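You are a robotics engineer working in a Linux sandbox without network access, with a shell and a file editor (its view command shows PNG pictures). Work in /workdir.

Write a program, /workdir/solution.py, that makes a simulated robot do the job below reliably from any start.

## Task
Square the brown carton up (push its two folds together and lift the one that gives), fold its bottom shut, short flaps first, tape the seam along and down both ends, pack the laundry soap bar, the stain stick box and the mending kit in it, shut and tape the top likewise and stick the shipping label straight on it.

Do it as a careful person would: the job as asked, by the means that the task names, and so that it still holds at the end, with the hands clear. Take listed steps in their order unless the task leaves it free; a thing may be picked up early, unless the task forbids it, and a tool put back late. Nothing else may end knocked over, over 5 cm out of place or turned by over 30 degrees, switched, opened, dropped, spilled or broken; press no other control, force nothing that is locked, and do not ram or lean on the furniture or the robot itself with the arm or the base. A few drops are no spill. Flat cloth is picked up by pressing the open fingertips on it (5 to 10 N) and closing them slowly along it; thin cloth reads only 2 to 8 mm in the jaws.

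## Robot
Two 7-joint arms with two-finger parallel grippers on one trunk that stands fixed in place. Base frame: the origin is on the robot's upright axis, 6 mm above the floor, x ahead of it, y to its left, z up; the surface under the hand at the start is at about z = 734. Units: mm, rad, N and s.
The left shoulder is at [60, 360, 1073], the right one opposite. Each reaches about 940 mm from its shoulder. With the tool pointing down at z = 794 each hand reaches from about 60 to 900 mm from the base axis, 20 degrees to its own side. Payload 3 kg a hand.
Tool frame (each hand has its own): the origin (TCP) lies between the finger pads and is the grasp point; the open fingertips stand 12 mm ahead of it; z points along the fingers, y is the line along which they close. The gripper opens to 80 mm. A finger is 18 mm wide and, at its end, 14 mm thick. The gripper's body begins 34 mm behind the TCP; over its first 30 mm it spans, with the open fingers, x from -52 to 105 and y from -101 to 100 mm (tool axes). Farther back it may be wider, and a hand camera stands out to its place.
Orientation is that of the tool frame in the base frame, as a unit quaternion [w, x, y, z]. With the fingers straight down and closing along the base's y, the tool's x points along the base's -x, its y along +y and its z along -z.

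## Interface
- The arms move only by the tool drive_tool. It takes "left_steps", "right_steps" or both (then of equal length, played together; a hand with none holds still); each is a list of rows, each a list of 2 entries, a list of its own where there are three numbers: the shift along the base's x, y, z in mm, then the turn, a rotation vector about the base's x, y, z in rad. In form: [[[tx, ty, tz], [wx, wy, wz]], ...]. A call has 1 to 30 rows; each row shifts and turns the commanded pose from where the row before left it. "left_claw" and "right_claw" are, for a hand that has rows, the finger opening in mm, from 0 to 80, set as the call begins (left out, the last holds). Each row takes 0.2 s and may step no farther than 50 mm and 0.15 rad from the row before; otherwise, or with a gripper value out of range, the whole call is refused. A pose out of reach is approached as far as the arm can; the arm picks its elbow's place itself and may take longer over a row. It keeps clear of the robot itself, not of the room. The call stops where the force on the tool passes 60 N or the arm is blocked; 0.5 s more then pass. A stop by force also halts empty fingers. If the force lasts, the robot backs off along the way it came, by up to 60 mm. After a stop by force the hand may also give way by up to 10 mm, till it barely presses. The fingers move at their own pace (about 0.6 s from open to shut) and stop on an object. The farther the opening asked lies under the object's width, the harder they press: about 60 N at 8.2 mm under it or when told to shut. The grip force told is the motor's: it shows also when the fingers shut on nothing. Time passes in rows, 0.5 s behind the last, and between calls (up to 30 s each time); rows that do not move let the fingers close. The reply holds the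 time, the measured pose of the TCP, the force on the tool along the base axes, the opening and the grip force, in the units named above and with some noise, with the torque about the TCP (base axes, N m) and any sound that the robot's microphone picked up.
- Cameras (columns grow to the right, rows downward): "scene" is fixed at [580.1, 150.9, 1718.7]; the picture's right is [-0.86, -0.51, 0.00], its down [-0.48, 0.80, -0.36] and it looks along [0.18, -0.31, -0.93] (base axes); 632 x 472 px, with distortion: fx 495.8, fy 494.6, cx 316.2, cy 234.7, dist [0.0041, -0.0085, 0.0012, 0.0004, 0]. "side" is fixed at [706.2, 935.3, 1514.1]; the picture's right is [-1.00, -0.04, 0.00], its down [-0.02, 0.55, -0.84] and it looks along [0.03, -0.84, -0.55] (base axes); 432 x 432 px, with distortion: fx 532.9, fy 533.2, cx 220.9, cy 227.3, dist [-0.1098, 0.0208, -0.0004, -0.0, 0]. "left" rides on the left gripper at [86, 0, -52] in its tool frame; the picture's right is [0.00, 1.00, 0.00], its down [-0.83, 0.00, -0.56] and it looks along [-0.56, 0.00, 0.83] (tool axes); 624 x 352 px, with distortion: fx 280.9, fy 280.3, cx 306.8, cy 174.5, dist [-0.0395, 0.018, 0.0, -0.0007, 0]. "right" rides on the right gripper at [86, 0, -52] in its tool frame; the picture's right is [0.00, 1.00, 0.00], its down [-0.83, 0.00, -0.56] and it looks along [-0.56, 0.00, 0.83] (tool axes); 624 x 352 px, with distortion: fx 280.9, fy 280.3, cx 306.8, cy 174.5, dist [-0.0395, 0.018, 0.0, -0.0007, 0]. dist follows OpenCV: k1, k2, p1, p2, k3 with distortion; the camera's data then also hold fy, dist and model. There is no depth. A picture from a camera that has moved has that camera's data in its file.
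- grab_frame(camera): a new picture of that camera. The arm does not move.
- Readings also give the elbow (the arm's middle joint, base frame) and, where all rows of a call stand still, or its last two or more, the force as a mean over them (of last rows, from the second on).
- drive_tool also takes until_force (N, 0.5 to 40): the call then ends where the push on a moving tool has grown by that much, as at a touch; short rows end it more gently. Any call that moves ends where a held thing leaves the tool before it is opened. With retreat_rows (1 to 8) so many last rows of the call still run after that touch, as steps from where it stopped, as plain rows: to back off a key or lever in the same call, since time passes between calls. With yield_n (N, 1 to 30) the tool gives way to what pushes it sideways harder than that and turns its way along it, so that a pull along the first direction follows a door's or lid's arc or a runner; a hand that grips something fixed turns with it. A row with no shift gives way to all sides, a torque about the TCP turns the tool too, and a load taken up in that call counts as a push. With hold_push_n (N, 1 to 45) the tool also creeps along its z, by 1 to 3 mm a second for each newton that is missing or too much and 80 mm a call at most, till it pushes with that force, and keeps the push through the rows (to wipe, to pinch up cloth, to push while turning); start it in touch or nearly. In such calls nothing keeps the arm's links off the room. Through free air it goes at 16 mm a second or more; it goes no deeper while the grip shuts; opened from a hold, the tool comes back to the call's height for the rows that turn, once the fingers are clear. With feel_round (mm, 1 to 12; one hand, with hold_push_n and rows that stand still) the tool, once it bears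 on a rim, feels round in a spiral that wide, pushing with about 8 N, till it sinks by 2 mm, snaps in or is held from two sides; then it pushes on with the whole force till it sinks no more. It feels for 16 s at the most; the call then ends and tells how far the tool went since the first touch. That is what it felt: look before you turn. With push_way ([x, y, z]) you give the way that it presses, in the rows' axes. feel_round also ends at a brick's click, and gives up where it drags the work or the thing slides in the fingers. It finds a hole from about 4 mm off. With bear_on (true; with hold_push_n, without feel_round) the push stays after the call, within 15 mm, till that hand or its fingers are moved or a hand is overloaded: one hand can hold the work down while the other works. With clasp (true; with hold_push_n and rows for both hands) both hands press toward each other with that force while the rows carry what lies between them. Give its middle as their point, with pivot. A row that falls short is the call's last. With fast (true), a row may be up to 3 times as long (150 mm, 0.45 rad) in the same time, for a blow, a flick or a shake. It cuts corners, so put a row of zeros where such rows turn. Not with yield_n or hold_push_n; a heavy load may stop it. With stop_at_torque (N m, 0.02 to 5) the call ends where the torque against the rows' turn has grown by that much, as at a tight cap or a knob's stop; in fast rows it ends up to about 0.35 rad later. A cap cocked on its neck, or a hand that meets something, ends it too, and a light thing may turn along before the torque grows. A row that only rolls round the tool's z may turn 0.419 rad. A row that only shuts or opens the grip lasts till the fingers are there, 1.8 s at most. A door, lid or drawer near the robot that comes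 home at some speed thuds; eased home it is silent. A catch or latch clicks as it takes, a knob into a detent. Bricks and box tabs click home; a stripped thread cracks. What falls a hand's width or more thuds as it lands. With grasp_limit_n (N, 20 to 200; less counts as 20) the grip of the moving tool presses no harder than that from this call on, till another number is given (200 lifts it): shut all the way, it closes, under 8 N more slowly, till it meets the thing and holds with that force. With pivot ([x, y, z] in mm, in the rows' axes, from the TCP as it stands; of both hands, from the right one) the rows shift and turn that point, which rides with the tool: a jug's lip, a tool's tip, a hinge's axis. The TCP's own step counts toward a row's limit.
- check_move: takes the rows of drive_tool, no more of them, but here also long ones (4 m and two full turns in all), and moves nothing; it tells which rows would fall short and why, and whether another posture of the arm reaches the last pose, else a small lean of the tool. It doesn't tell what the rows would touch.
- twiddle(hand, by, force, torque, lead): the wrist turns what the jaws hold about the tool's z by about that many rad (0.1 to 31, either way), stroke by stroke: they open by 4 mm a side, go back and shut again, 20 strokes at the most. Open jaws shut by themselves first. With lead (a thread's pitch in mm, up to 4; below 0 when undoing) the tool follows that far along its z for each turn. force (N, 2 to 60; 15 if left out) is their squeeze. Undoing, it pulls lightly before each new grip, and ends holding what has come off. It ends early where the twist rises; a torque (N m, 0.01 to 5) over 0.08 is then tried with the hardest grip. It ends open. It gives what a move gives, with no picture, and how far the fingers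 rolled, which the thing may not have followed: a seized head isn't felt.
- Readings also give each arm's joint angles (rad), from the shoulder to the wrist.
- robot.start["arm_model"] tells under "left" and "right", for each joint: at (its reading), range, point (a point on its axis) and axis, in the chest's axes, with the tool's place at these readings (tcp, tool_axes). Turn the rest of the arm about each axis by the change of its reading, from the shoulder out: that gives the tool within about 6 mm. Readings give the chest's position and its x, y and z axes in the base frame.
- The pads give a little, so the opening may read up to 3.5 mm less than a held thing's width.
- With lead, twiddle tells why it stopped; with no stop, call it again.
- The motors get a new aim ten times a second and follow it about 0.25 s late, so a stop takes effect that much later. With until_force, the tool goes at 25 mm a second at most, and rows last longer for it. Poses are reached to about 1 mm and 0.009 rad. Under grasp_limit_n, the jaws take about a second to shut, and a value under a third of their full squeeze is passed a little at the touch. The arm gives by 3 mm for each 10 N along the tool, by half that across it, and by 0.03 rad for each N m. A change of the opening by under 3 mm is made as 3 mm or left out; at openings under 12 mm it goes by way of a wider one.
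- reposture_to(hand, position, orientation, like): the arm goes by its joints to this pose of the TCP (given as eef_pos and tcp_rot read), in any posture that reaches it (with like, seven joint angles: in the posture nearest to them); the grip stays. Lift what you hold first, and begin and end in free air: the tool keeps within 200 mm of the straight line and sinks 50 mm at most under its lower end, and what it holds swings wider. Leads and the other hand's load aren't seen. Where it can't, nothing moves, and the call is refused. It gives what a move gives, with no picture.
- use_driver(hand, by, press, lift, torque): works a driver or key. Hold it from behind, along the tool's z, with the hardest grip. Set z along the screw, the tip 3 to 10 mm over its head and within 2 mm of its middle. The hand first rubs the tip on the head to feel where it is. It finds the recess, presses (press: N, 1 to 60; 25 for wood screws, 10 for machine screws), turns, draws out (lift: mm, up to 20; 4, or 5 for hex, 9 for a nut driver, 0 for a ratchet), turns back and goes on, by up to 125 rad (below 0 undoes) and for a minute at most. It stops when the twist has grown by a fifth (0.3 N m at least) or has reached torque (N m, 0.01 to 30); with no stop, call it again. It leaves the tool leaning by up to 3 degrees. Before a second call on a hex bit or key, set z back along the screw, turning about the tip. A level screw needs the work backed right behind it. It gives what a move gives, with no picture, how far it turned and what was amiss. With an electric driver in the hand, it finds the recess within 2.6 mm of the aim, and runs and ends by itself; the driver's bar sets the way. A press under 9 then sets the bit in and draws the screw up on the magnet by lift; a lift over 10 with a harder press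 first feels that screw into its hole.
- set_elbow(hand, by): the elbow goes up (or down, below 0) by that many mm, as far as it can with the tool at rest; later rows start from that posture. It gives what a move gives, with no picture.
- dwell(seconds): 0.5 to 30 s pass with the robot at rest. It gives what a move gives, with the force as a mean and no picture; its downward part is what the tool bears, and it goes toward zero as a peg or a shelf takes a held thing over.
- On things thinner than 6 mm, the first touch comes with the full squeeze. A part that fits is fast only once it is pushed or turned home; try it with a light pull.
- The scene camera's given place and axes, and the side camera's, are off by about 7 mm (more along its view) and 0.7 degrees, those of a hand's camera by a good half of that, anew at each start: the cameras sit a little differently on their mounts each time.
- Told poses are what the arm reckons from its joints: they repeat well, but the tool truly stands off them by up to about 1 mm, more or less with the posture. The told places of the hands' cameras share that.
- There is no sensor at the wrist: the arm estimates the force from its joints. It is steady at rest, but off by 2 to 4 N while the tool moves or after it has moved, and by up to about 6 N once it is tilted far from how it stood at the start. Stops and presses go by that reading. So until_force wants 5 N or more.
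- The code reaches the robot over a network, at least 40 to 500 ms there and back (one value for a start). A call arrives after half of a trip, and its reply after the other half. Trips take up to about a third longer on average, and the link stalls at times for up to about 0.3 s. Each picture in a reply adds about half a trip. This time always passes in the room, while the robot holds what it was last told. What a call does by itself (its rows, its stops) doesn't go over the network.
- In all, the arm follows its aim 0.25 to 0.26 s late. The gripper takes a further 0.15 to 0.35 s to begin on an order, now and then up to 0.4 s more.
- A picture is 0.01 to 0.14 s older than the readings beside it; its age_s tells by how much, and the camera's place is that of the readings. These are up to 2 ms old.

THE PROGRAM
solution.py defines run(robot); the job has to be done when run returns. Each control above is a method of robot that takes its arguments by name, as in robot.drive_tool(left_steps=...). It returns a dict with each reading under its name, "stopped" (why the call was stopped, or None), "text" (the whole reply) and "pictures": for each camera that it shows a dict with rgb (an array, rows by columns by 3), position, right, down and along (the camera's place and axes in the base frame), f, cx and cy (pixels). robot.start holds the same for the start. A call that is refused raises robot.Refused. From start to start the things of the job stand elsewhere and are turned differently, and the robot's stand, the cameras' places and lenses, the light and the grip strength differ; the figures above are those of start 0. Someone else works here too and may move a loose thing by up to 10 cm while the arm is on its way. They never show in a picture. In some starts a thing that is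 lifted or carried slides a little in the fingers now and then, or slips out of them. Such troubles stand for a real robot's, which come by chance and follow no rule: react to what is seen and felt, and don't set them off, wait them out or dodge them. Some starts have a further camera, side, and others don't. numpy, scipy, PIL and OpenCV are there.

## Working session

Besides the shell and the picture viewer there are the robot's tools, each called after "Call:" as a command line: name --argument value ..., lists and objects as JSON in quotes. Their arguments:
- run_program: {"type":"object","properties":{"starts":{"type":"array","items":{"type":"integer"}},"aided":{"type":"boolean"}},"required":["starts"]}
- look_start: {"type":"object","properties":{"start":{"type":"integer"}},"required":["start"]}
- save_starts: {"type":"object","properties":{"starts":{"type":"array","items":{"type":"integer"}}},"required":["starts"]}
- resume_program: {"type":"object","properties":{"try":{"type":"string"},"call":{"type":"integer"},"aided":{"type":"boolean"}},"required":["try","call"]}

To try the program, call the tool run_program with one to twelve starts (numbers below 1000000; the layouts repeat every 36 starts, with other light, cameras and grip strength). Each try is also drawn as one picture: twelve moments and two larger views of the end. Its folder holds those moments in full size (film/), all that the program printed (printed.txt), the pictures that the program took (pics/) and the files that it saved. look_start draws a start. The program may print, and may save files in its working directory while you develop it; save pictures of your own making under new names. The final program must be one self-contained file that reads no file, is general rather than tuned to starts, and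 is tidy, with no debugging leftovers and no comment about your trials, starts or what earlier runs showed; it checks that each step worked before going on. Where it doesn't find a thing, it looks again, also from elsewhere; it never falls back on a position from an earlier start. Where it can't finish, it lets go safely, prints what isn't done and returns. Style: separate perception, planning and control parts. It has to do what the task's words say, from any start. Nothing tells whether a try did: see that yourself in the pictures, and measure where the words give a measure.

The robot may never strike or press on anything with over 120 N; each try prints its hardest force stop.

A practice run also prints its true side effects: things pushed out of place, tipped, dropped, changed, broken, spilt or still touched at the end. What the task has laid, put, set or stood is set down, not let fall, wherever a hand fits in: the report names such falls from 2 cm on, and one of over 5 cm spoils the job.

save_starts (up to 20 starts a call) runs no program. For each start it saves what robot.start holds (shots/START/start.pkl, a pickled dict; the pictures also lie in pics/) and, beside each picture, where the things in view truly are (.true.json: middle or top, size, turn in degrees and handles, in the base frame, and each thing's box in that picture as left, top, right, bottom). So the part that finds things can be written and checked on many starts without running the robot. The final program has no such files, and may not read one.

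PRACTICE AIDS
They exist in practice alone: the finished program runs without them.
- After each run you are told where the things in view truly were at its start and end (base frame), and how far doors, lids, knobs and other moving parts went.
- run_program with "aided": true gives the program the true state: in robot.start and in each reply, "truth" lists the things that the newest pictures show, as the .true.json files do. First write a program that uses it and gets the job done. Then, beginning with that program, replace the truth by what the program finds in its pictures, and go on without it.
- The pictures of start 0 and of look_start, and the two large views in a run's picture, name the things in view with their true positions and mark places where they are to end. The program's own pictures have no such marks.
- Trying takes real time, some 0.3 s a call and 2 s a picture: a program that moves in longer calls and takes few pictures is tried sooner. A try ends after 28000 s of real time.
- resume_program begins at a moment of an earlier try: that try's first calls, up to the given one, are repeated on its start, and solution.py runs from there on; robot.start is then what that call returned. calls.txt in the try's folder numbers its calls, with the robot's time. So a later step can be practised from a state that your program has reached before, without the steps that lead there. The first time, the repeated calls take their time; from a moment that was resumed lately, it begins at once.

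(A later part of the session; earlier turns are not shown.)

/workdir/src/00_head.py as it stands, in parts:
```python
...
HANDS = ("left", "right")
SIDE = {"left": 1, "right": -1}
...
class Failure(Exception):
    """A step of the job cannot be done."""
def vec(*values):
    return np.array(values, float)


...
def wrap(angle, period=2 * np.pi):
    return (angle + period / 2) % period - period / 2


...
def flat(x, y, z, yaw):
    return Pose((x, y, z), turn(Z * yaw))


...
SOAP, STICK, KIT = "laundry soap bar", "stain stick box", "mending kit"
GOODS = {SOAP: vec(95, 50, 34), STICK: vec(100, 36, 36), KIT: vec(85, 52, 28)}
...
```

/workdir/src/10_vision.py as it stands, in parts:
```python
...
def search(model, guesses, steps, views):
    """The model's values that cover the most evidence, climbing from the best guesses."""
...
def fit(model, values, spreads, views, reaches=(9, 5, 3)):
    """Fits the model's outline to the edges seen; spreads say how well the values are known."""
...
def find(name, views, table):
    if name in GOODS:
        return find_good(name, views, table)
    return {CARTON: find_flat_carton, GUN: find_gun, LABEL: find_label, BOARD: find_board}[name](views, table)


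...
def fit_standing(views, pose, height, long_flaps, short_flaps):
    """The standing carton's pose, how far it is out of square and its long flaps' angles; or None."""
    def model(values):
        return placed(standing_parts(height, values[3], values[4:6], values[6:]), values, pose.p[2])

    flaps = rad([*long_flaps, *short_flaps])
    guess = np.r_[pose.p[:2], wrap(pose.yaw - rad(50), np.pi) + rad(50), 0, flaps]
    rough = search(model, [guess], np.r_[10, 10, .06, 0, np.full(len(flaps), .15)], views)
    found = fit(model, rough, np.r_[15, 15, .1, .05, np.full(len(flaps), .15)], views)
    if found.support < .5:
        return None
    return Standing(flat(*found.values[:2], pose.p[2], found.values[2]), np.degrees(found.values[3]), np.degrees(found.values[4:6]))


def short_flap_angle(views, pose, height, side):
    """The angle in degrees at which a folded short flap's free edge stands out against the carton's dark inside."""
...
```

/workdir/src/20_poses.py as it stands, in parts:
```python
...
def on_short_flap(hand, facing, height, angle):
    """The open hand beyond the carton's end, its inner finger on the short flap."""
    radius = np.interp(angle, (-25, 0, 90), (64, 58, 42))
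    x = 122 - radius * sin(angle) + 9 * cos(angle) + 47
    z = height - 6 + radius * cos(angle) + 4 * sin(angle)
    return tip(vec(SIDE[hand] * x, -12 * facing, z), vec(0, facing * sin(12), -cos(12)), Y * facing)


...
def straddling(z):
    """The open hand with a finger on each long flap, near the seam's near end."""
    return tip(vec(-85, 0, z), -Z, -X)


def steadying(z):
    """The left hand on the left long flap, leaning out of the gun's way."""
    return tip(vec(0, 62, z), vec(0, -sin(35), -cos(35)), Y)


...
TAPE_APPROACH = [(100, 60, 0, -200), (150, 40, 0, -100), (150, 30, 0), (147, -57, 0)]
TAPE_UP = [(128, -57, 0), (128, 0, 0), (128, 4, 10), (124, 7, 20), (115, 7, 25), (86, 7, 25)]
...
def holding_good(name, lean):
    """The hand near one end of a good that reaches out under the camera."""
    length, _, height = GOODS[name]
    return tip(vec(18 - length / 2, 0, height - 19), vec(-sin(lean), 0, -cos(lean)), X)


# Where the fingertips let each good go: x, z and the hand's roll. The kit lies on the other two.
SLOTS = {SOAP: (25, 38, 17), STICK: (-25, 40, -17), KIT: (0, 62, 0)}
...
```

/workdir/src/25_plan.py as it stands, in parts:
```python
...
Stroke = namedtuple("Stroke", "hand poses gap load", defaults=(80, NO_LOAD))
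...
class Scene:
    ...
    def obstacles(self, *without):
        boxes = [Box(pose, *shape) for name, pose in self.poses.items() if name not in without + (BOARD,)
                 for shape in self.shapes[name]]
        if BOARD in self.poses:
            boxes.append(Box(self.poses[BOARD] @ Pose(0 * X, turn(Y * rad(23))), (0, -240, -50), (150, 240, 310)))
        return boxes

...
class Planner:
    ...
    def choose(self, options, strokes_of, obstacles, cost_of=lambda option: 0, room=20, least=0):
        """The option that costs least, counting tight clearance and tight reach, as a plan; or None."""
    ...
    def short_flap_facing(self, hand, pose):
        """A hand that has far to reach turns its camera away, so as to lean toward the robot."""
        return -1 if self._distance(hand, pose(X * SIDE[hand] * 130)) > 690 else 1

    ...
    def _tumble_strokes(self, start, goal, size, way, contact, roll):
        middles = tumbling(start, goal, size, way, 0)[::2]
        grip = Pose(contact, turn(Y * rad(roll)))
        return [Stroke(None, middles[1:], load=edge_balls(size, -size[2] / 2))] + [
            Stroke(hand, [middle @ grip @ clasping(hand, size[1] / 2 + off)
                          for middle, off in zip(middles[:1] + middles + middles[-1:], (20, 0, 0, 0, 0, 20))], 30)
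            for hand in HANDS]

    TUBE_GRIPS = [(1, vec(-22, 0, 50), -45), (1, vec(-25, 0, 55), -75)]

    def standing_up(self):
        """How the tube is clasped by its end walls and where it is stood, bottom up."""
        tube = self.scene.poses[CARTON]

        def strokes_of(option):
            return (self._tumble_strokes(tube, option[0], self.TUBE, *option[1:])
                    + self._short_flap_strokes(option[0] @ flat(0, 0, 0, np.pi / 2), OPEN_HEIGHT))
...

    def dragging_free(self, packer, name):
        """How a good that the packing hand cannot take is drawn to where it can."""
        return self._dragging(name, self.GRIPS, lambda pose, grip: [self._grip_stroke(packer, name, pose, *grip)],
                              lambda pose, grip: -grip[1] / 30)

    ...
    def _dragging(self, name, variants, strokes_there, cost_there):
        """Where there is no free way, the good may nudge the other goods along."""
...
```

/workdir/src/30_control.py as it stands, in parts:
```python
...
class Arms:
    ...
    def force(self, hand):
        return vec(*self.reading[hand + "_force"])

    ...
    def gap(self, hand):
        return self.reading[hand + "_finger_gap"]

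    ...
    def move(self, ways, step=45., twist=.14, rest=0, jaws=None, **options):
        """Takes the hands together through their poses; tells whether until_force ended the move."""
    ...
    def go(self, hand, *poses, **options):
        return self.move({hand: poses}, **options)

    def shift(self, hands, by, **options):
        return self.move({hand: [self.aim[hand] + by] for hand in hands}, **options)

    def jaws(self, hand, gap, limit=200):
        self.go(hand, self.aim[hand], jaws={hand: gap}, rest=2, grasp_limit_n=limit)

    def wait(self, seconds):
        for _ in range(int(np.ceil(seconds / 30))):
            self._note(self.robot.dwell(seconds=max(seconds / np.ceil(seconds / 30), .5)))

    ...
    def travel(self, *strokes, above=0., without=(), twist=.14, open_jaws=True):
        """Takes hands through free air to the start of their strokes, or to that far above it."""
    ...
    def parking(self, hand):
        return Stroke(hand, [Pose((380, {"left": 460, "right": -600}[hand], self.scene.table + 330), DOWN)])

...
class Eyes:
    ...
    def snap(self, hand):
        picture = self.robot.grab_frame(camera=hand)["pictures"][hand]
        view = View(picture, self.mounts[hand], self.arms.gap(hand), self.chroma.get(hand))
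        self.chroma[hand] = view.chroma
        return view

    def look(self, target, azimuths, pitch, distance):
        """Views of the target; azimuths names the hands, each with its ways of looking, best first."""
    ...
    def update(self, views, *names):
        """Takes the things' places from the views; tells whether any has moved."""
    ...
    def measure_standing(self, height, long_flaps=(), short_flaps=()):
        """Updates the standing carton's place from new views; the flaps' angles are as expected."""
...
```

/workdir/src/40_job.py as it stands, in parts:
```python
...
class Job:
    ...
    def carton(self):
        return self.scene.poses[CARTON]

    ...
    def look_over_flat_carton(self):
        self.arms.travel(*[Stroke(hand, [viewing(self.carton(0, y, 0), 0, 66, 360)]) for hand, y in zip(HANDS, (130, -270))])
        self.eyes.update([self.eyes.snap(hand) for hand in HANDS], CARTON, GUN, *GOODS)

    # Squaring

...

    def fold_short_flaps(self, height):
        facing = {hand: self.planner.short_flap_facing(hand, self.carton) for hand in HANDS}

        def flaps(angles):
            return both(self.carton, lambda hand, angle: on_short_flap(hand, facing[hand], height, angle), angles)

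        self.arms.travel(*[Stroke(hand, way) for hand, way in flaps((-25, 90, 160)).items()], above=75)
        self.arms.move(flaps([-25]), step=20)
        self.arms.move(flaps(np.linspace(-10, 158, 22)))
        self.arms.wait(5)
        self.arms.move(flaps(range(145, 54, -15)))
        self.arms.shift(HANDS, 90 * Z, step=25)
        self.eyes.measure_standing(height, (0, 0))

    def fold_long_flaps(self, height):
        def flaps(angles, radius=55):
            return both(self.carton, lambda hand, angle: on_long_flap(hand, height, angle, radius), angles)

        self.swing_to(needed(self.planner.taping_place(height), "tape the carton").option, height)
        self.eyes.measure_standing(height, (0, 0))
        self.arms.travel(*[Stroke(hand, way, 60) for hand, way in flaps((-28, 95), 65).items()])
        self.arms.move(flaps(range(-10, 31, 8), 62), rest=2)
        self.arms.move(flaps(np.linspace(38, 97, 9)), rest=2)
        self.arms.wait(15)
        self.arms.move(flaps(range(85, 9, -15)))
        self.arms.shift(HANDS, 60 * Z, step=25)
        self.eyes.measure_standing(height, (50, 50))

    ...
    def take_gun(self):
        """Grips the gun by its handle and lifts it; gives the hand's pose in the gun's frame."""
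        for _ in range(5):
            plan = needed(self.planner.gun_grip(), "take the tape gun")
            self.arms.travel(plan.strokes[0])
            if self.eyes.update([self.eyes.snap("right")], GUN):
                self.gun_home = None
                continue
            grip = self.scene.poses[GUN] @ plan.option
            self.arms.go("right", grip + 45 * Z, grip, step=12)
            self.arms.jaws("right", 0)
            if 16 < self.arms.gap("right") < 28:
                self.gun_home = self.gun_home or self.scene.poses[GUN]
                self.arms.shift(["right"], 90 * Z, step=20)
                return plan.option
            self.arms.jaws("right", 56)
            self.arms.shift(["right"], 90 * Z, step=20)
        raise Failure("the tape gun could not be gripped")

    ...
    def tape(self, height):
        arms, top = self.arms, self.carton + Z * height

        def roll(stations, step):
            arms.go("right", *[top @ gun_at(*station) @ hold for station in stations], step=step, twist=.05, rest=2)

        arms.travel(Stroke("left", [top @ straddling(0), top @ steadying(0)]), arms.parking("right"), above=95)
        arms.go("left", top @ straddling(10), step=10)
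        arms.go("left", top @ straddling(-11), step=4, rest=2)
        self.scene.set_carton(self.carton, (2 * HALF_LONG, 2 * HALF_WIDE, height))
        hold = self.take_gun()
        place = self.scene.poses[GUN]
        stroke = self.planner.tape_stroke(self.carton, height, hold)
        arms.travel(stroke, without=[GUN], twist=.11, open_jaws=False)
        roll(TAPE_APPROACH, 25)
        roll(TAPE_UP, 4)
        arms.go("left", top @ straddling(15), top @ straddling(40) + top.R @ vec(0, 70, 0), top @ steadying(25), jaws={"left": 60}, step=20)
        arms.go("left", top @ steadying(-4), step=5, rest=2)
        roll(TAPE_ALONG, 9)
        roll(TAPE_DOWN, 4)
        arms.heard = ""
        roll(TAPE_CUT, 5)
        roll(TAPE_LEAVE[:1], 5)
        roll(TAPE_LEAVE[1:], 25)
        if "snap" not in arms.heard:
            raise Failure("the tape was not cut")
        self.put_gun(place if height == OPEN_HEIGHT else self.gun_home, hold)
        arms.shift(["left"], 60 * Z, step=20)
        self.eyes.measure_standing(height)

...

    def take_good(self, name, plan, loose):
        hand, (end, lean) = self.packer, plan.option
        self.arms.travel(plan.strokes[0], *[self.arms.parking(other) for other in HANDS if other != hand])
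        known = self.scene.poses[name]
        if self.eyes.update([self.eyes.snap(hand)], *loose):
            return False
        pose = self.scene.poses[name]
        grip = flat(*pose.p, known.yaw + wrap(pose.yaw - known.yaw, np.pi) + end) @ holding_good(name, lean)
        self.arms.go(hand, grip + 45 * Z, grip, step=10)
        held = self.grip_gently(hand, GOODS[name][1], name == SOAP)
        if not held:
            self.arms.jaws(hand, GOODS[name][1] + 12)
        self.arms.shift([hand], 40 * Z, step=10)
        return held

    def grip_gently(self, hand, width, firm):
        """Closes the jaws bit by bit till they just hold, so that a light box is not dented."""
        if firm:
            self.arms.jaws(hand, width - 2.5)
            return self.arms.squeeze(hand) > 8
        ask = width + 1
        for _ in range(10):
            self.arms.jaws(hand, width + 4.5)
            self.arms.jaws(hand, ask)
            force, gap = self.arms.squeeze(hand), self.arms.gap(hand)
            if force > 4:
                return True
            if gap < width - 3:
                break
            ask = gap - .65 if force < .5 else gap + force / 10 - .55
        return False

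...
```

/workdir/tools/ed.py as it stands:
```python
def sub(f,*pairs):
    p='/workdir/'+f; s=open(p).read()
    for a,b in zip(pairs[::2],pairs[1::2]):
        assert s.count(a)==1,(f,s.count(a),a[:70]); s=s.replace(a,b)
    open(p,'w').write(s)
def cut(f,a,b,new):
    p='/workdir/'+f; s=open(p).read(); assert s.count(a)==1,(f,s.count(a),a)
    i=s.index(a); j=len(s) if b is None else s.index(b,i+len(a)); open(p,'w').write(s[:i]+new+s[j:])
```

```bash
cd /workdir && PYTHONPATH=tools python3 - <<'E'
from ed import *
cut('src/40_job.py','    def fold_short_flaps(','    def fold_long_flaps(','''    def fold_short_flaps(self, height):
        """Bends each short flap far in, for as long as it takes to rest level."""
        arms, hands = self.arms, HANDS
        facing = {hand: self.planner.short_flap_facing(hand, self.carton) for hand in HANDS}

        def flaps(angles):
            return {hand: [self.carton @ on_short_flap(hand, facing[hand], height, angle) for angle in angles] for hand in hands}

        for bend, hold in ((152, 3), (158, 10), (165, 30), (168, 90)):
            arms.travel(*[Stroke(hand, way) for hand, way in flaps((-22, 90, 160)).items()], above=60)
            arms.move(flaps([-22]), step=20)
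            arms.move(flaps(np.linspace(-10, bend, 22)))
            arms.wait(hold)
            arms.move(flaps(range(140, 49, -15)))
            arms.shift(hands, 90 * Z, step=25)
            views = self.eyes.measure_standing(height, (0, 0))[1]
            hands = [hand for hand in HANDS if short_flap_angle(views, self.carton, height, SIDE[hand]) < 88]
            if not hands:
                return
        raise Failure("the short flaps do not stay folded")

''')
sub('src/40_job.py','''        roll(TAPE_UP, 4)
''','''        free = arms.force("right")[2]
        roll(TAPE_UP, 4)
        top += Z * np.clip((arms.force("right")[2] - free - 10) / 2.2, -6, 6)
''','''        arms.go("left", top @ straddling(15), top @ straddling(40) + top.R @ vec(0, 70, 0), top @ steadying(25), jaws={"left": 60}, step=20)
        arms.go("left", top @ steadying(-4), step=5, rest=2)
''','''        arms.go("left", top @ straddling(15), top @ straddling(40) + top.R @ vec(0, 70, 0), top @ steadying(25), jaws={"left": 60}, step=20)
        arms.go("left", self.carton @ steadying(height - 4), step=5, rest=2)
''','''        roll(TAPE_APPROACH, 25)
''','''        self.eyes.snap("right")
        roll(TAPE_APPROACH, 25)
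''','''            if 16 < self.arms.gap("right") < 28:
''','''            if 16 < self.arms.gap("right") < 28:
                self.eyes.snap("right")
''')
sub('src/10_vision.py','''    rough = search(model, [guess], np.r_[10, 10, .06, 0, np.full(len(flaps), .15)], views)
    found = fit(model, rough, np.r_[15, 15, .1, .05, np.full(len(flaps), .15)], views)''','''    rough = search(model, [guess], np.r_[10, 10, .06, 0, .15 * (flaps > 0)], views)
    found = fit(model, rough, np.r_[15, 15, .1, .05, np.full(len(flaps), .1)], views)''')
E
echo "short_flap_angle" >> dev/trace.txt; ./build from=036_start5:3 last=7
```

```text
resume 036_start5 call 68
```

Call:
resume_program --try "036_start5" --call 68 --aided true

```text
start 5: the program ran to its end; ended at 793 s after 326 calls; force stops 0; side effects: none; picture: runs/038_start5/film.png
truly, at the start (base frame, mm): brown carton middle [677.0, -107.0, 746.0], turned -87.0 degrees; laundry soap bar middle [543.0, 58.0, 761.0], turned 34.0 degrees; brown carton inside top [633.0, -109.0, 832.0], turned -87.0 degrees; stain stick box middle [539.0, 174.0, 762.0], turned -4.0 degrees; mending kit middle [695.0, 101.0, 758.0], turned 112.0 degrees; shipping label middle [794.0, 155.0, 819.0], turned -87.0 degrees; brown carton back bottom flap middle [592.0, -281.0, 755.0], turned to 0.0 degrees (shut 90.0, open 0.0); brown carton right bottom flap middle [598.0, -316.0, 749.0], turned to -0.0 degrees (shut 90.0, open 0.0); brown carton back wall middle [686.0, -276.0, 755.0], turned to 178.0 degrees (shut 90.0, open 0.0); brown carton front bottom flap middle [583.0, -111.0, 746.0], turned to 0.0 degrees (shut 90.0, open 0.0); brown carton left bottom flap middle [586.0, -76.0, 752.0], turned to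 0.0 degrees (shut 90.0, open 0.0); brown carton right wall middle [687.0, -312.0, 749.0], turned to 2.0 degrees (shut 90.0, open 0.0); brown carton left wall middle [675.0, -71.0, 752.0], turned to 2.0 degrees (shut 90.0, open 0.0); brown carton back top flap middle [779.0, -272.0, 755.0], turned to 0.0 degrees (shut 90.0, open 0.0); label feeder middle [820.0, 156.0, 781.0], turned -87.0 degrees; brown carton right top flap middle [777.0, -307.0, 749.0], turned to -0.0 degrees (shut 90.0, open 0.0)
truly, at the end (base frame, mm): brown carton middle [733.0, -207.0, 796.0], turned -90.0 degrees; laundry soap bar middle [611.0, -183.0, 767.0], turned 5.0 degrees; brown carton inside top [646.0, -207.0, 752.0], turned -90.0 degrees; stain stick box middle [560.0, 234.0, 762.0], turned -9.0 degrees; mending kit middle [695.0, 101.0, 758.0], turned 112.0 degrees; shipping label middle [794.0, 155.0, 819.0], turned -87.0 degrees; brown carton left wall middle [646.0, -87.0, 796.0], turned to 88.5 degrees (shut 90.0, open 0.0); brown carton left top flap middle [646.0, -87.0, 886.0], turned to -0.0 degrees (shut 90.0, open 0.0); label feeder middle [820.0, 156.0, 781.0], turned -87.0 degrees; brown carton left bottom flap middle [647.0, -130.0, 749.0], turned to 89.9 degrees (shut 90.0, open 0.0); brown carton back wall middle [559.0, -211.0, 796.0], turned to 91.5 degrees (shut 90.0, open 0.0); brown carton back top flap middle [560.0, -211.0, 890.0], turned to 1.2 degrees (shut 90.0, open 0.0); brown carton back bottom flap middle [603.0, -211.0, 746.0], turned to 90.2 degrees (shut 90.0, open 0.0); brown carton front bottom flap middle [690.0, -207.0, 746.0], turned to 90.2 degrees (shut 90.0, open 0.0)
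truly, parts that move: brown carton back bottom flap turns from 90 (shut) to 0 (open) degrees: 0 at the start, -0.5 to 90.3 on the way, 90.2 at the end; brown carton right bottom flap turns from 90 (shut) to 0 (open) degrees: -0 at the start, -0 to 149.5 on the way, 89.9 at the end; brown carton back wall turns from 90 (shut) to 0 (open) degrees: 178 at the start, 88.8 to 178 on the way, 91.5 at the end; brown carton front bottom flap turns from 90 (shut) to 0 (open) degrees: 0 at the start, -0.3 to 90.3 on the way, 90.2 at the end; brown carton left bottom flap turns from 90 (shut) to 0 (open) degrees: 0 at the start, 0 to 149.9 on the way, 89.9 at the end; brown carton right wall turns from 90 (shut) to 0 (open) degrees: 2 at the start, 2 to 91.2 on the way, 88.5 at the end; brown carton left wall turns from 90 (shut) to 0 (open) degrees: 2 at the start, 2 to 91.2 on the way, 88.5 at the end; brown carton back top flap turns from 90 (shut) to 0 (open) degrees: 0 at the start, 0 to 3.1 on the way, 1.2 at the end
FAILED step 7 call 394: Failure not packed: stain stick box, mending kit sim 792s real 558s
```

```bash
cd /workdir && ./lg "" STEP "STEP 7" | grep -v "travel\|PIC left" | sed -n '1,12p;/STEP 5/,$p'; G=1 ./lg "" "STEP 7"
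```

```text
=== STEP 3 fold the bottom's short flaps call 68 real 0s cpu 0s
[71] 196s fold_short_flaps  |l 644,-102,997 F1,-1,-0 |r 673,-506,996 F-1,-0,0
[72] 202s fold_short_flaps  |l 644,-164,909 F1,-2,6 |r 674,-445,907 F0,0,8
[73] 205s wait<fold_short_flaps dwell |l 644,-164,909 F1,-2,5 |r 674,-445,906 F1,0,7
[74] 207s fold_short_flaps  |l 644,-166,974 F1,-0,-1 |r 673,-442,973 F-0,-1,0
[75] 208s fold_short_flaps  |l 644,-166,1064 F-1,-1,-1 |r 673,-442,1063 F-0,-0,-1
[79] snap<look PIC right carto:572,-298,880/-92/t90 lb=87 rb=89 bw=92 lw=88 rw=88
     fit_standing -> (659.1,-303.6,88.6 1.99 [-1.01 -0.53]) 
     short_flap_angle -> 88 
     short_flap_angle -> 89 
=== STEP 4 fold the bottom's long flaps call 79 real 24s cpu 1s
     taping_place -> 599.1,-213.6,10.0 2s
=== STEP 5 tape the bottom call 101 real 96s cpu 5s
[104] 285s tape  |l 520,-232,961 F-0,-0,6 g79.6
[105] 287s tape  |l 520,-233,945 F-1,0,14 g78.8
[108] snap<take_gun PIC right carto:591,-130,880/-170/t90 bb=90 fb=90 lb=90 rb=90 bw=92 lw=88 rw=88
     track tape gun -> 720.7,-542.7,12.9 
[109] 296s take_gun |r 689,-571,773 F-2,-1,1 g56.0
[110] 298s jaws |r 688,-571,773 F-3,-0,4 g22.1/53.0
[111] snap<take_gun PIC right carto:591,-130,880/-170/t90 bb=90 fb=90 lb=90 rb=90 bw=92 lw=88 rw=88
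[112] 299s take_gun |r 688,-570,862 F2,-1,-4 g22.0/53.3
[116] snap<tape PIC right carto:591,-130,880/-170/t90 bb=90 fb=90 lb=90 rb=90 bw=92 rw=88
[117] 313s roll |r 785,-186,1055 F1,1,-2 g22.0/52.9
[118] 320s roll |r 731,-195,1119 F4,2,-0 g22.0/52.8 heard: rip
[119] 325s roll |r 647,-209,1121 F4,2,11 g22.0/52.7 heard: rip
[120] 330s tape  |l 591,-148,971 F-1,-1,-2 g60.1
[121] 332s tape  |l 591,-148,948 F-2,-2,13 g60.1/1.0
[122] 338s roll |r 400,-254,1101 F2,3,10 g22.0/53.4 heard: rip, rip, rip, rip, rip
[123] 339s roll |r 400,-254,1101 F2,3,10 g22.0/52.8
[124] 346s roll |r 352,-263,1017 F-4,1,-0 g22.0/52.6 heard: rip, rip, rip
[125] 348s roll |r 346,-264,998 F-4,1,-1 g22.0/52.3
[126] 352s roll |r 393,-256,1036 F-7,-0,1 g22.0/53.2 heard: snap
[127] 354s roll |r 366,-260,1055 F1,1,-2 g22.0/53.2
[128] 358s roll |r 454,-447,1163 F1,2,-3 g22.0/53.1
[131] 367s put_gun |r 689,-568,782 F0,-0,-3 g22.0/52.9
[132] 368s put_gun |r 689,-569,773 F-1,-1,5 g22.0/52.9
[133] 370s jaws |r 689,-570,773 F-0,0,0 g56.0
[134] 372s put_gun |r 688,-569,859 F0,-1,0 g56.0
[135] 373s tape  |l 591,-147,1000 F-1,-1,-1 g60.1
[139] snap<look PIC right carto:591,-128,880/-168/t90 bb=90 fb=90 lb=90 rb=90 bw=92 lw=88 rw=88
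     fit_standing -> (607.6,-213.1,12.2 2.14 []) 
=== STEP 6 turn the carton over call 139 real 257s cpu 6s
     flipping -> (607.6,-213.1,12.2 -1 [35.  0. 55.] 45) 
[142] 389s tumble |l 619,-101,894 F-3,-2,0 g29.9 |r 668,-309,891 F2,1,1 g30.4
[143] 391s tumble |l 622,-108,895 F-6,9,4 g29.9/0.5 |r 667,-304,892 F5,-10,2 g30.4/0.6
[144] 395s tumble |l 534,-126,921 F-4,9,-1 g30.1/1.5 |r 578,-323,922 F4,-9,5 g30.4/1.0
[145] 398s tumble |l 534,-125,903 F-4,11,4 g30.1/0.6 |r 579,-322,902 F3,-8,13 g29.7
[146] 399s tumble |l 528,-104,902 F-3,-1,0 g29.9 |r 582,-344,899 F1,2,2 g30.4
     flipping -> (607.6,-213.1,-10.0 -1 [40.  0. 40.] 0) 
[149] 406s tumble |l 624,-100,908 F-4,-1,3 g29.9 |r 673,-308,906 F1,0,2 g30.4
[150] 408s tumble |l 627,-106,909 F-5,9,4 g29.9 |r 671,-302,906 F4,-10,3 g30.2
[151] 413s tumble |l 588,-107,898 F-2,7,0 g29.9 |r 555,-304,896 F1,-8,2 g30.4
[152] 415s tumble |l 588,-106,878 F-1,11,5 g29.5 |r 555,-304,878 F-0,-9,14 g29.3
[153] 417s tumble |l 590,-85,878 F-2,-2,3 g29.9 |r 550,-326,874 F2,2,3 g30.4
[157] snap<look PIC right carto:624,-128,796/-11/t90 bb=90 fb=90 lb=90 bw=92 lw=88 rw=88
     fit_standing -> (610.3,-214.1,-11.3 -1.37 [2.48 2.19]) 
     packing_place -> (640.3,-214.1,90.0 right) 
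[160] 431s swing_to |r 631,-127,917 F-0,-1,1 g50.0
[161] 435s jaws |r 631,-127,917 F-0,-1,1 g3.4/26.9
[162] 440s swing_to |r 731,-213,917 F-0,-0,0 g3.4/26.7
[163] 442s jaws |r 731,-213,916 F-1,-0,0 g40.3
[164] 443s swing_to |r 731,-213,976 F-2,-2,-0 g40.3
[168] snap<look PIC right carto:731,-206,796/-90/t90 bb=90 fb=90 lb=90 rb=90 bw=92 lw=88 rw=88
     fit_standing -> (644.2,-209.6,90.3 -1.45 [2.54 1.01]) 
=== STEP 7 pack the goods call 168 real 328s cpu 10s
    print(f'=== STEP {k} {steps[k][0]} call {spy.n} real {time.time()-t0:.0f}s cpu {time.process_time():.0f}s'); steps[k][1]()
                                                                                                                 ~~~~~~~~~~~^^
  File "solution.py", line 1765, in pack
    raise Failure("not packed: " + ", ".join(waiting))
<run_path>.Failure: not packed: stain stick box, mending kit

AIM {'left': (array([ 380.  ,  460.  , 1074.35]), array([-0.08, -0.7 , -0.2 ,  2.7 , -0.14,  1.13, -0.17])), 'right': (array([508.9 , 175.73, 812.94]), array([ 0.61,  0.9
=== STEP 7 pack the goods call 168 real 328s cpu 10s
     good_grip right laundry soap bar -> (0 15) 
     good_grip right stain stick box -> (0 15) 
[169] 454s travel |l 378,459,1076 F-2,-3,-2 |r 525,45,993 F-0,-2,-0 g61.9
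[170] 456s travel |l 379,459,1076 F-2,-2,-2 |r 524,45,867 F-0,-2,0 g61.9
[171] snap<take_good PIC right carto:731,-206,796/-90/t90 soap:543,58,761/34 stick:539,174,762/-4 kit:695,101,758/112 label:794,155,819/-87 feede:820,156,781/-87 bb=90 fb
[172] 459s take_good |r 524,45,767 F-1,-1,1 g61.9
[173] 461s jaws |r 524,45,767 F-1,-1,2 g50.0/21.3
[174] 463s take_good |r 525,45,808 F0,-1,-1 g50.0/21.4
[175] 466s travel |r 591,-188,1032 F-0,-0,1 g50.0/21.0
[176] 467s travel |r 591,-188,1003 F-0,-2,2 g50.0/21.6
[177] snap<stow PIC right carto:731,-206,796/-90/t90 soap:611,-183,991/5/t22 stick:539,174,762/-4 kit:695,101,758/112 label:794,155,819/-87 bb=90 fb=90 lb=90 rb=90 bw=92 
[178] 472s stow |r 591,-187,807 F1,-1,2 g50.0/20.8
[179] 474s stow |r 592,-187,791 F-2,-1,9 g49.9/20.5
[180] 476s jaws |r 592,-187,791 F0,-1,2 g57.1
[181] 481s stow |r 591,-188,1002 F-0,1,0 g57.1
[182] snap<stow PIC right carto:733,-207,796/-90/t90 soap:611,-183,767/5/t6 stick:539,174,762/-4 kit:695,101,758/112 label:794,155,819/-87 bb=90 fb=90 lb=90 rb=90 bw=92 l
     good_grip right stain stick box -> (0 15) 
[183] 485s travel |l 379,459,1075 F-3,-2,-2 |r 514,175,993 F-1,-0,1 g48.1
[184] 488s travel |l 379,459,1075 F-2,-2,-2 |r 512,176,868 F1,-2,0 g48.1
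[185] snap<take_good PIC right carto:733,-207,796/-90/t90 soap:611,-183,767/5/t6 stick:539,174,762/-4 kit:695,101,758/112 label:794,155,819/-87 feede:820,156,781/-87 bb=9
[186] 490s take_good |r 514,176,774 F-6,-9,15 g47.3
[187] 492s jaws |r 513,176,768 F-1,-2,2 g40.1
[188] 493s jaws |r 512,176,768 F-1,-1,1 g37.3
[189] 494s jaws |r 512,176,768 F-1,-1,1 g40.1
[190] 496s jaws |r 512,176,768 F-1,-1,1 g36.2
[191] 497s jaws |r 512,176,768 F-1,-1,1 g40.1
[192] 499s jaws |r 512,176,768 F-1,-1,1 g35.3
[193] 501s jaws |r 512,176,768 F-1,-1,1 g40.1
[194] 502s jaws |r 512,176,768 F-1,-1,1 g34.2
[195] 504s jaws |r 512,176,768 F-1,-1,1 g40.1
[196] 505s jaws |r 512,176,768 F-1,-1,1 g33.1
[197] 507s jaws |r 512,176,768 F-1,-1,1 g40.1
[198] 508s jaws |r 512,176,768 F-1,-1,1 g32.2
[199] 510s jaws |r 513,176,768 F-1,-2,2 g48.1
[200] 511s take_good |r 512,176,808 F0,-0,-0 g48.2
     good_grip right stain stick box -> (0 15) 
[201] 513s travel |l 379,459,1075 F-2,-2,-2 |r 512,176,868 F-0,-1,1 g48.2
[202] 514s travel |l 379,459,1075 F-2,-2,-2 |r 512,176,868 F-0,-1,1 g48.2
[203] snap<take_good PIC right carto:733,-207,796/-90/t90 soap:611,-183,767/5/t6 stick:560,233,762/-8 kit:695,101,758/112 label:794,155,819/-87 feede:820,156,781/-87 bb=9
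[204] 517s take_good |r 512,177,768 F-1,-3,6 g48.1
[205] 518s jaws |r 513,176,767 F-0,-2,2 g40.9
[206] 520s jaws |r 513,176,767 F-0,-2,2 g36.9
[207] 521s jaws |r 513,176,767 F-0,-2,2 g40.9
[208] 522s jaws |r 513,176,767 F-0,-2,2 g35.8
[209] 524s jaws |r 513,176,767 F-0,-2,2 g40.9
[210] 525s jaws |r 513,176,767 F-0,-2,2 g34.9
[211] 527s jaws |r 513,176,767 F-0,-2,2 g40.9
[212] 528s jaws |r 513,176,767 F-0,-2,2 g33.8
[213] 530s jaws |r 513,176,767 F-0,-2,2 g40.9
[214] 531s jaws |r 513,176,767 F-0,-2,2 g32.9
[215] 533s jaws |r 513,176,767 F-1,-2,2 g47.9
[216] 534s take_good |r 512,176,807 F0,-1,0 g47.9
     good_grip right stain stick box -> (0 15) 
[217] 536s travel |l 379,459,1075 F-2,-1,-1 |r 513,176,867 F1,0,-1 g47.9
[218] 537s travel |l 379,459,1075 F-2,-1,-1 |r 513,176,867 F1,0,-0 g47.9
[219] snap<take_good PIC right carto:733,-207,796/-90/t90 soap:611,-183,767/5/t6 stick:560,234,762/-9 kit:695,101,758/112 label:794,155,819/-87 feede:820,156,781/-87 bb=9
[220] 540s take_good |r 512,177,767 F-0,-1,2 g47.9
[221] 541s jaws |r 512,177,767 F0,-1,1 g40.9
[222] 542s jaws |r 512,177,767 F0,-1,1 g36.9
[223] 544s jaws |r 512,177,767 F0,-1,1 g40.9
[224] 545s jaws |r 512,177,767 F0,-1,1 g35.8
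[225] 547s jaws |r 512,177,767 F1,-1,1 g40.9
[226] 548s jaws |r 512,177,767 F0,-1,1 g34.9
[227] 550s jaws |r 512,177,767 F0,-1,1 g40.9
[228] 551s jaws |r 512,177,767 F0,-1,1 g33.8
[229] 553s jaws |r 512,177,767 F0,-1,1 g40.9
[230] 554s jaws |r 512,177,767 F0,-1,1 g32.9
[231] 556s jaws |r 512,176,767 F0,-1,1 g47.9
[232] 557s take_good |r 513,176,806 F0,-0,1 g47.9
     good_grip right stain stick box -> (0 15) 
[233] 559s travel |l 379,459,1075 F-2,-2,-1 |r 512,176,867 F-0,-1,-1 g47.9
[234] 560s travel |l 379,459,1075 F-2,-2,-1 |r 512,176,867 F-0,-1,-1 g47.9
[235] snap<take_good PIC right carto:733,-207,796/-90/t90 soap:611,-183,767/5/t6 stick:560,234,762/-9 kit:695,101,758/112 label:794,155,819/-87 feede:820,156,781/-87 bb=9
[236] 563s take_good |r 512,176,767 F-0,-1,1 g47.9
[237] 565s jaws |r 512,176,767 F-0,-1,1 g40.9
[238] 566s jaws |r 512,176,767 F-0,-1,1 g36.9
[239] 567s jaws |r 512,176,767 F-0,-1,1 g40.9
[240] 569s jaws |r 512,176,767 F-0,-1,1 g35.8
[241] 570s jaws |r 512,176,767 F-0,-1,1 g40.9
[242] 572s jaws |r 512,176,767 F-0,-1,1 g34.9
[243] 573s jaws |r 512,176,767 F-0,-1,1 g40.9
[244] 575s jaws |r 512,176,767 F-0,-1,1 g33.8
[245] 576s jaws |r 512,176,767 F-0,-1,1 g40.9
[246] 578s jaws |r 512,176,767 F-0,-1,1 g32.9
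[247] 580s jaws |r 512,176,767 F-0,-1,1 g47.9
[248] 581s take_good |r 512,176,807 F0,-1,0 g47.9
     good_grip right stain stick box -> (0 15) 
[249] 582s travel |l 379,459,1075 F-2,-1,-2 |r 512,176,866 F-0,-2,2 g47.9
[250] 583s travel |l 379,459,1075 F-2,-1,-1 |r 513,176,866 F-0,-2,2 g47.9
[251] snap<take_good PIC right carto:733,-207,796/-90/t90 soap:611,-183,767/5/t6 stick:560,234,762/-9 kit:695,101,758/112 label:794,155,819/-87 feede:820,156,781/-87 bb=9
[252] 586s take_good |r 512,176,767 F0,-1,1 g47.9
[253] 588s jaws |r 512,176,767 F0,-1,1 g40.9
[254] 589s jaws |r 512,176,767 F0,-1,1 g36.9
[255] 590s jaws |r 512,176,767 F0,-1,1 g40.9
[256] 592s jaws |r 512,176,767 F0,-1,1 g35.8
[257] 593s jaws |r 512,176,767 F0,-1,1 g40.9
[258] 595s jaws |r 512,176,767 F0,-1,1 g34.9
[259] 597s jaws |r 512,176,767 F0,-1,1 g40.9
[260] 598s jaws |r 512,176,767 F0,-1,1 g33.8
[261] 600s jaws |r 512,176,767 F0,-1,1 g40.9
[262] 601s jaws |r 512,176,767 F0,-1,1 g32.9
[263] 602s jaws |r 512,176,767 F0,-1,1 g47.9
[264] 604s take_good |r 513,176,806 F-2,0,0 g47.9
     good_grip right stain stick box -> (0 15) 
[265] 605s travel |l 379,459,1075 F-2,-0,-1 |r 513,176,866 F-1,-0,0 g47.9
[266] 606s _reposture<travel repost |r 509,175,873 F-0,1,0 g47.9
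[267] 607s _reposture<travel repost |l 380,460,1075 F-2,-0,-1
[268] 608s travel |l 380,460,1074 F-2,0,-0 |r 509,176,872 F-1,0,1 g47.9
[269] snap<take_good PIC right carto:733,-207,796/-90/t90 soap:611,-183,767/5/t6 stick:560,234,762/-9 kit:695,101,758/112 label:794,155,819/-87 feede:820,156,781/-87 bb=9
[270] 611s take_good |r 508,176,773 F-0,-0,1 g47.9
[271] 613s jaws |r 508,176,772 F-1,-0,1 g40.9
[272] 614s jaws |r 508,176,772 F-1,-0,1 g36.9
[273] 616s jaws |r 508,176,772 F-1,-0,1 g40.9
[274] 617s jaws |r 508,176,772 F-1,-0,1 g35.8
[275] 619s jaws |r 508,176,772 F-1,-0,1 g40.9
[276] 620s jaws |r 508,176,772 F-1,-0,1 g34.9
[277] 622s jaws |r 508,176,772 F-1,-0,1 g40.9
[278] 623s jaws |r 508,176,772 F-1,-0,1 g33.8
[279] 625s jaws |r 508,176,772 F-1,-0,1 g40.9
[280] 626s jaws |r 508,176,772 F-1,-0,1 g32.9
[281] 628s jaws |r 508,176,772 F-1,-0,1 g47.9
[282] 630s take_good |r 508,176,812 F-1,-2,-0 g47.9
     good_grip right stain stick box -> (0 15) 
[283] 631s travel |l 380,460,1074 F-1,0,-1 |r 508,176,872 F0,-2,-0 g47.9
[284] 632s travel |l 380,460,1074 F-1,0,-1 |r 508,176,872 F0,-2,0 g47.9
[285] snap<take_good PIC right carto:733,-207,796/-90/t90 soap:611,-183,767/5/t6 stick:560,234,762/-9 kit:695,101,758/112 label:794,155,819/-87 feede:820,156,781/-87 bb=9
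[286] 635s take_good |r 509,176,772 F-0,-1,2 g47.9
[287] 636s jaws |r 509,176,772 F0,-1,2 g40.9
[288] 638s jaws |r 509,176,772 F0,-1,2 g36.9
[289] 639s jaws |r 509,176,772 F-0,-1,2 g40.9
[290] 640s jaws |r 509,176,772 F-0,-1,2 g35.8
[291] 642s jaws |r 509,176,772 F0,-1,2 g40.9
[292] 644s jaws |r 509,176,772 F-0,-1,2 g34.9
[293] 645s jaws |r 509,176,772 F-0,-1,2 g40.9
[294] 647s jaws |r 509,176,772 F-0,-1,2 g33.8
[295] 648s jaws |r 509,176,772 F-0,-1,2 g40.9
[296] 650s jaws |r 509,176,772 F0,-1,2 g32.9
[297] 652s jaws |r 509,176,772 F-0,-1,2 g47.9
[298] 653s take_good |r 508,176,812 F-0,-2,-1 g47.9
     good_grip right stain stick box -> (0 15) 
[299] 654s travel |l 380,460,1074 F-2,0,-1 |r 508,176,872 F-0,-1,0 g47.9
[300] 656s travel |l 380,460,1074 F-2,1,-1 |r 509,176,872 F-1,-1,1 g47.9
[301] snap<take_good PIC right carto:733,-207,796/-90/t90 soap:611,-183,767/5/t6 stick:560,234,762/-9 kit:695,101,758/112 label:794,155,819/-87 feede:820,156,781/-87 bb=9
[302] 658s take_good |r 509,176,772 F1,-2,1 g47.9
[303] 660s jaws |r 509,176,771 F1,-2,2 g40.9
[304] 661s jaws |r 509,176,771 F1,-2,2 g36.9
[305] 662s jaws |r 509,176,771 F1,-2,2 g40.9
[306] 664s jaws |r 509,176,771 F1,-2,2 g35.8
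[307] 666s jaws |r 509,176,771 F1,-2,2 g40.9
[308] 667s jaws |r 509,176,771 F1,-2,2 g34.9
[309] 668s jaws |r 509,176,771 F1,-2,2 g40.9
[310] 670s jaws |r 509,176,771 F1,-2,2 g33.8
[311] 671s jaws |r 509,176,771 F1,-2,2 g40.9
[312] 673s jaws |r 509,176,771 F1,-2,2 g32.9
[313] 674s jaws |r 509,176,771 F1,-2,2 g47.9
[314] 676s take_good |r 508,176,812 F0,-1,-0 g47.9
     good_grip right stain stick box -> (0 15) 
[315] 677s travel |l 380,460,1074 F-1,1,-2 |r 508,176,872 F-0,-3,1 g47.9
[316] 678s travel |l 380,460,1074 F-1,0,-3 |r 508,176,872 F-0,-2,2 g47.9
[317] snap<take_good PIC right carto:733,-207,796/-90/t90 soap:611,-183,767/5/t6 stick:560,234,762/-9 kit:695,101,758/112 label:794,155,819/-87 feede:820,156,781/-87 bb=9
[318] 681s take_good |r 509,176,772 F0,-1,1 g47.9
[319] 683s jaws |r 509,176,772 F1,-1,1 g40.9
[320] 684s jaws |r 509,176,772 F1,-1,1 g36.9
[321] 685s jaws |r 509,176,772 F1,-1,1 g40.9
[322] 687s jaws |r 509,176,772 F1,-1,1 g35.8
[323] 688s jaws |r 509,176,772 F1,-1,1 g40.9
[324] 690s jaws |r 509,176,772 F1,-1,0 g34.9
[325] 691s jaws |r 509,176,772 F1,-1,1 g40.9
[326] 693s jaws |r 509,176,772 F1,-1,1 g33.8
[327] 694s jaws |r 509,176,772 F1,-1,1 g40.9
[328] 696s jaws |r 509,176,772 F1,-1,1 g32.9
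[329] 698s jaws |r 509,176,772 F1,-1,1 g47.9
[330] 699s take_good |r 508,176,811 F0,-2,0 g47.9
     good_grip right stain stick box -> (0 15) 
[331] 700s travel |l 380,460,1074 F-0,1,-3 |r 509,176,872 F-0,-1,-1 g47.9
[332] 701s travel |l 380,460,1074 F-0,1,-3 |r 508,176,872 F-0,-1,-0 g47.9
[333] snap<take_good PIC right carto:733,-207,796/-90/t90 soap:611,-183,767/5/t6 stick:560,234,762/-9 kit:695,101,758/112 label:794,155,819/-87 feede:820,156,781/-87 bb=9
[334] 704s take_good |r 508,176,771 F-1,-1,2 g47.9
[335] 706s jaws |r 508,176,772 F-0,-1,2 g40.9
[336] 707s jaws |r 508,176,772 F-0,-1,2 g36.9
[337] 708s jaws |r 508,176,772 F-0,-1,2 g40.9
[338] 710s jaws |r 508,176,772 F-0,-1,2 g35.8
[339] 712s jaws |r 508,176,772 F-0,-1,2 g40.9
[340] 713s jaws |r 508,176,772 F-0,-1,2 g34.9
[341] 715s jaws |r 508,176,772 F-0,-1,2 g40.9
[342] 716s jaws |r 508,176,772 F-0,-1,2 g33.8
[343] 718s jaws |r 508,176,772 F-0,-1,2 g40.9
[344] 720s jaws |r 508,176,772 F-0,-1,2 g32.9
[345] 721s jaws |r 508,176,772 F-0,-1,2 g47.9
[346] 722s take_good |r 509,176,811 F-1,-2,-1 g47.9
     good_grip right stain stick box -> (0 15) 
[347] 724s travel |l 380,460,1074 F-0,1,-3 |r 508,176,871 F-1,-2,0 g47.9
[348] 725s travel |l 380,460,1074 F-1,1,-3 |r 508,177,872 F-1,-2,1 g47.9
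[349] snap<take_good PIC right carto:733,-207,796/-90/t90 soap:611,-183,767/5/t6 stick:560,234,762/-9 kit:695,101,758/112 label:794,155,819/-87 feede:820,156,781/-87 bb=9
[350] 728s take_good |r 509,176,771 F0,-0,2 g47.9
[351] 730s jaws |r 509,176,771 F0,-0,2 g40.9
[352] 731s jaws |r 509,176,771 F0,-0,2 g36.9
[353] 732s jaws |r 509,176,771 F0,-0,2 g40.9
[354] 734s jaws |r 509,176,771 F0,-0,2 g35.8
[355] 735s jaws |r 509,176,771 F0,-0,2 g40.9
[356] 737s jaws |r 509,176,771 F0,-0,2 g34.9
[357] 738s jaws |r 509,176,771 F0,-0,2 g40.9
[358] 740s jaws |r 509,176,771 F0,-0,2 g33.8
[359] 742s jaws |r 509,176,771 F0,-0,2 g40.9
[360] 743s jaws |r 509,176,771 F0,-0,2 g32.9
[361] 745s jaws |r 509,176,771 F0,-0,2 g47.9
[362] 746s take_good |r 508,176,811 F-1,-2,-1 g47.9
     good_grip right stain stick box -> (0 15) 
[363] 748s travel |l 380,460,1074 F-1,2,-3 |r 508,176,871 F1,-2,-0 g47.9
[364] 748s travel |l 380,460,1074 F-1,2,-3 |r 508,176,871 F1,-2,-0 g47.9
[365] snap<take_good PIC right carto:733,-207,796/-90/t90 soap:611,-183,767/5/t6 stick:560,234,762/-9 kit:695,101,758/112 label:794,155,819/-87 feede:820,156,781/-87 bb=9
[366] 752s take_good |r 508,176,770 F-2,-3,1 g47.9
[367] 753s jaws |r 508,176,771 F-2,-3,2 g40.9
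[368] 754s jaws |r 508,176,771 F-2,-3,1 g36.9
[369] 756s jaws |r 508,176,771 F-2,-3,1 g40.9
[370] 757s jaws |r 508,176,771 F-2,-3,1 g35.8
[371] 758s jaws |r 508,176,771 F-2,-3,1 g40.9
[372] 760s jaws |r 508,176,771 F-2,-3,1 g34.9
[373] 762s jaws |r 508,176,771 F-2,-3,1 g40.9
[374] 763s jaws |r 508,176,771 F-2,-3,1 g33.8
[375] 765s jaws |r 508,176,771 F-2,-3,1 g40.9
[376] 766s jaws |r 508,176,771 F-2,-3,1 g32.9
[377] 768s jaws |r 508,176,771 F-2,-3,1 g47.9
[378] 770s take_good |r 508,176,811 F0,-2,-1 g47.9
     good_grip right stain stick box -> (0 15) 
[379] 771s travel |l 380,460,1074 F-2,1,-2 |r 509,176,871 F-0,-2,-1 g47.9
[380] 772s travel |l 380,460,1074 F-2,2,-2 |r 509,176,871 F-1,-2,-1 g47.9
[381] snap<take_good PIC right carto:733,-207,796/-90/t90 soap:611,-183,767/5/t6 stick:560,234,762/-9 kit:695,101,758/112 label:794,155,819/-87 feede:820,156,781/-87 bb=9
[382] 775s take_good |r 508,176,772 F0,-2,2 g47.9
[383] 776s jaws |r 508,176,771 F0,-2,2 g40.9
[384] 778s jaws |r 508,176,772 F0,-2,2 g36.9
[385] 779s jaws |r 508,176,772 F0,-2,2 g40.9
[386] 780s jaws |r 508,176,772 F0,-2,2 g35.8
[387] 782s jaws |r 508,176,772 F0,-2,2 g40.9
[388] 784s jaws |r 508,176,772 F0,-2,2 g34.9
[389] 785s jaws |r 508,176,772 F0,-2,2 g40.9
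[390] 787s jaws |r 508,176,772 F0,-2,2 g33.8
[391] 788s jaws |r 508,176,772 F0,-2,2 g40.9
[392] 790s jaws |r 508,176,772 F0,-2,2 g32.9
[393] 791s jaws |r 508,176,772 F0,-2,2 g47.9
[394] 792s take_good |r 508,176,810 F-1,-1,0 g47.9
FAILED step 7 call 394: Failure not packed: stain stick box, mending kit
Traceback (most recent call last):
  File "solution.py", line 1936, in run
    print(f'=== STEP {k} {steps[k][0]} call {spy.n} real {time.time()-t0:.0f}s cpu {time.process_time():.0f}s'); steps[k][1]()
                                                                                                                 ~~~~~~~~~~~^^
  File "solution.py", line 1765, in pack
    raise Failure("not packed: " + ", ".join(waiting))
<run_path>.Failure: not packed: stain stick box, mending kit

AIM {'left': (array([ 380.  ,  460.  , 1074.35]), array([-0.08, -0.7 , -0.2 ,  2.7 , -0.14,  1.13, -0.17])), 'right': (array([508.9 , 175.73, 812.94]), array([ 0.61,  0.9
```

```bash
cd /workdir && sed -i 's/| cut -c1-${W:-170}/| cut -c1-${W:-170} | grep -v "^  File\\|^    [ ~^]*$\\|^AIM\\|^Traceback\\|^    [a-z]" | head -${N:-60}/' lg && PYTHONPATH=tools python3 - <<'E'
from ed import *
sub('src/20_poses.py','''# Where the fingertips let each good go''','''def eyeing_good(name):
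    """The hand over a good, turned as for the grip and tilted so that its camera looks down on it."""
    return holding_good(name, -20) + vec(-10, 0, 110)


# Where the fingertips let each good go''')
cut('src/25_plan.py','    GRIPS = [','    def dragging_free','''    GRIPS = [(end, lean, play) for lean in (15, 5) for end in (0, np.pi) for play in (20, 12)]

    def _grip_stroke(self, hand, name, pose, end, lean, play):
        pose = pose @ flat(0, 0, 0, end)
        way = [eyeing_good(name)] + [holding_good(name, lean) + Z * up for up in (40, 0)]
        return Stroke(hand, [pose @ step for step in way], GOODS[name][1] + play)

    def good_grip(self, hand, name):
        return self.choose(self.GRIPS, lambda o: [self._grip_stroke(hand, name, self.scene.poses[name], *o)],
                           self.scene.obstacles(name), lambda o: -o[1] / 15 - o[2] / 20, room=10, least=4)

''')
sub('src/25_plan.py','return self._dragging(name, self.GRIPS, lambda','return self._dragging(name, self.GRIPS[::2], lambda')
cut('src/40_job.py','    def take_good(','    def grip_gently(','''    def take_good(self, name, plan, loose):
        arms, hand, (end, lean, play) = self.arms, self.packer, plan.option
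        arms.travel(plan.strokes[0], *[arms.parking(other) for other in HANDS if other != hand])
        known = self.scene.poses[name]
        if self.eyes.update([self.eyes.snap(hand)], *loose):
            return False
        pose = self.scene.poses[name]
        grip = flat(*pose.p, known.yaw + wrap(pose.yaw - known.yaw, np.pi) + end) @ holding_good(name, lean)
        arms.go(hand, grip + 60 * Z, grip + 30 * Z, step=20, rest=1)
        held = not arms.go(hand, grip, step=4, until_force=6) and self.grip_gently(hand, GOODS[name][1], name == SOAP)
        if not held:
            arms.jaws(hand, GOODS[name][1] + play)
        arms.shift([hand], 40 * Z, step=10)
        return held

''')
sub('src/40_job.py','''        self.eyes.snap(hand)
        return True
''','''        views = self.eyes.look(self.carton.p, {hand: (0, 30, -30)}, 84, 340)
        return find(name, views, self.scene.table + (44 if name == KIT else 7))
''')
E
./build from=038:7
```

```text
resume 038_start5 call 168
```

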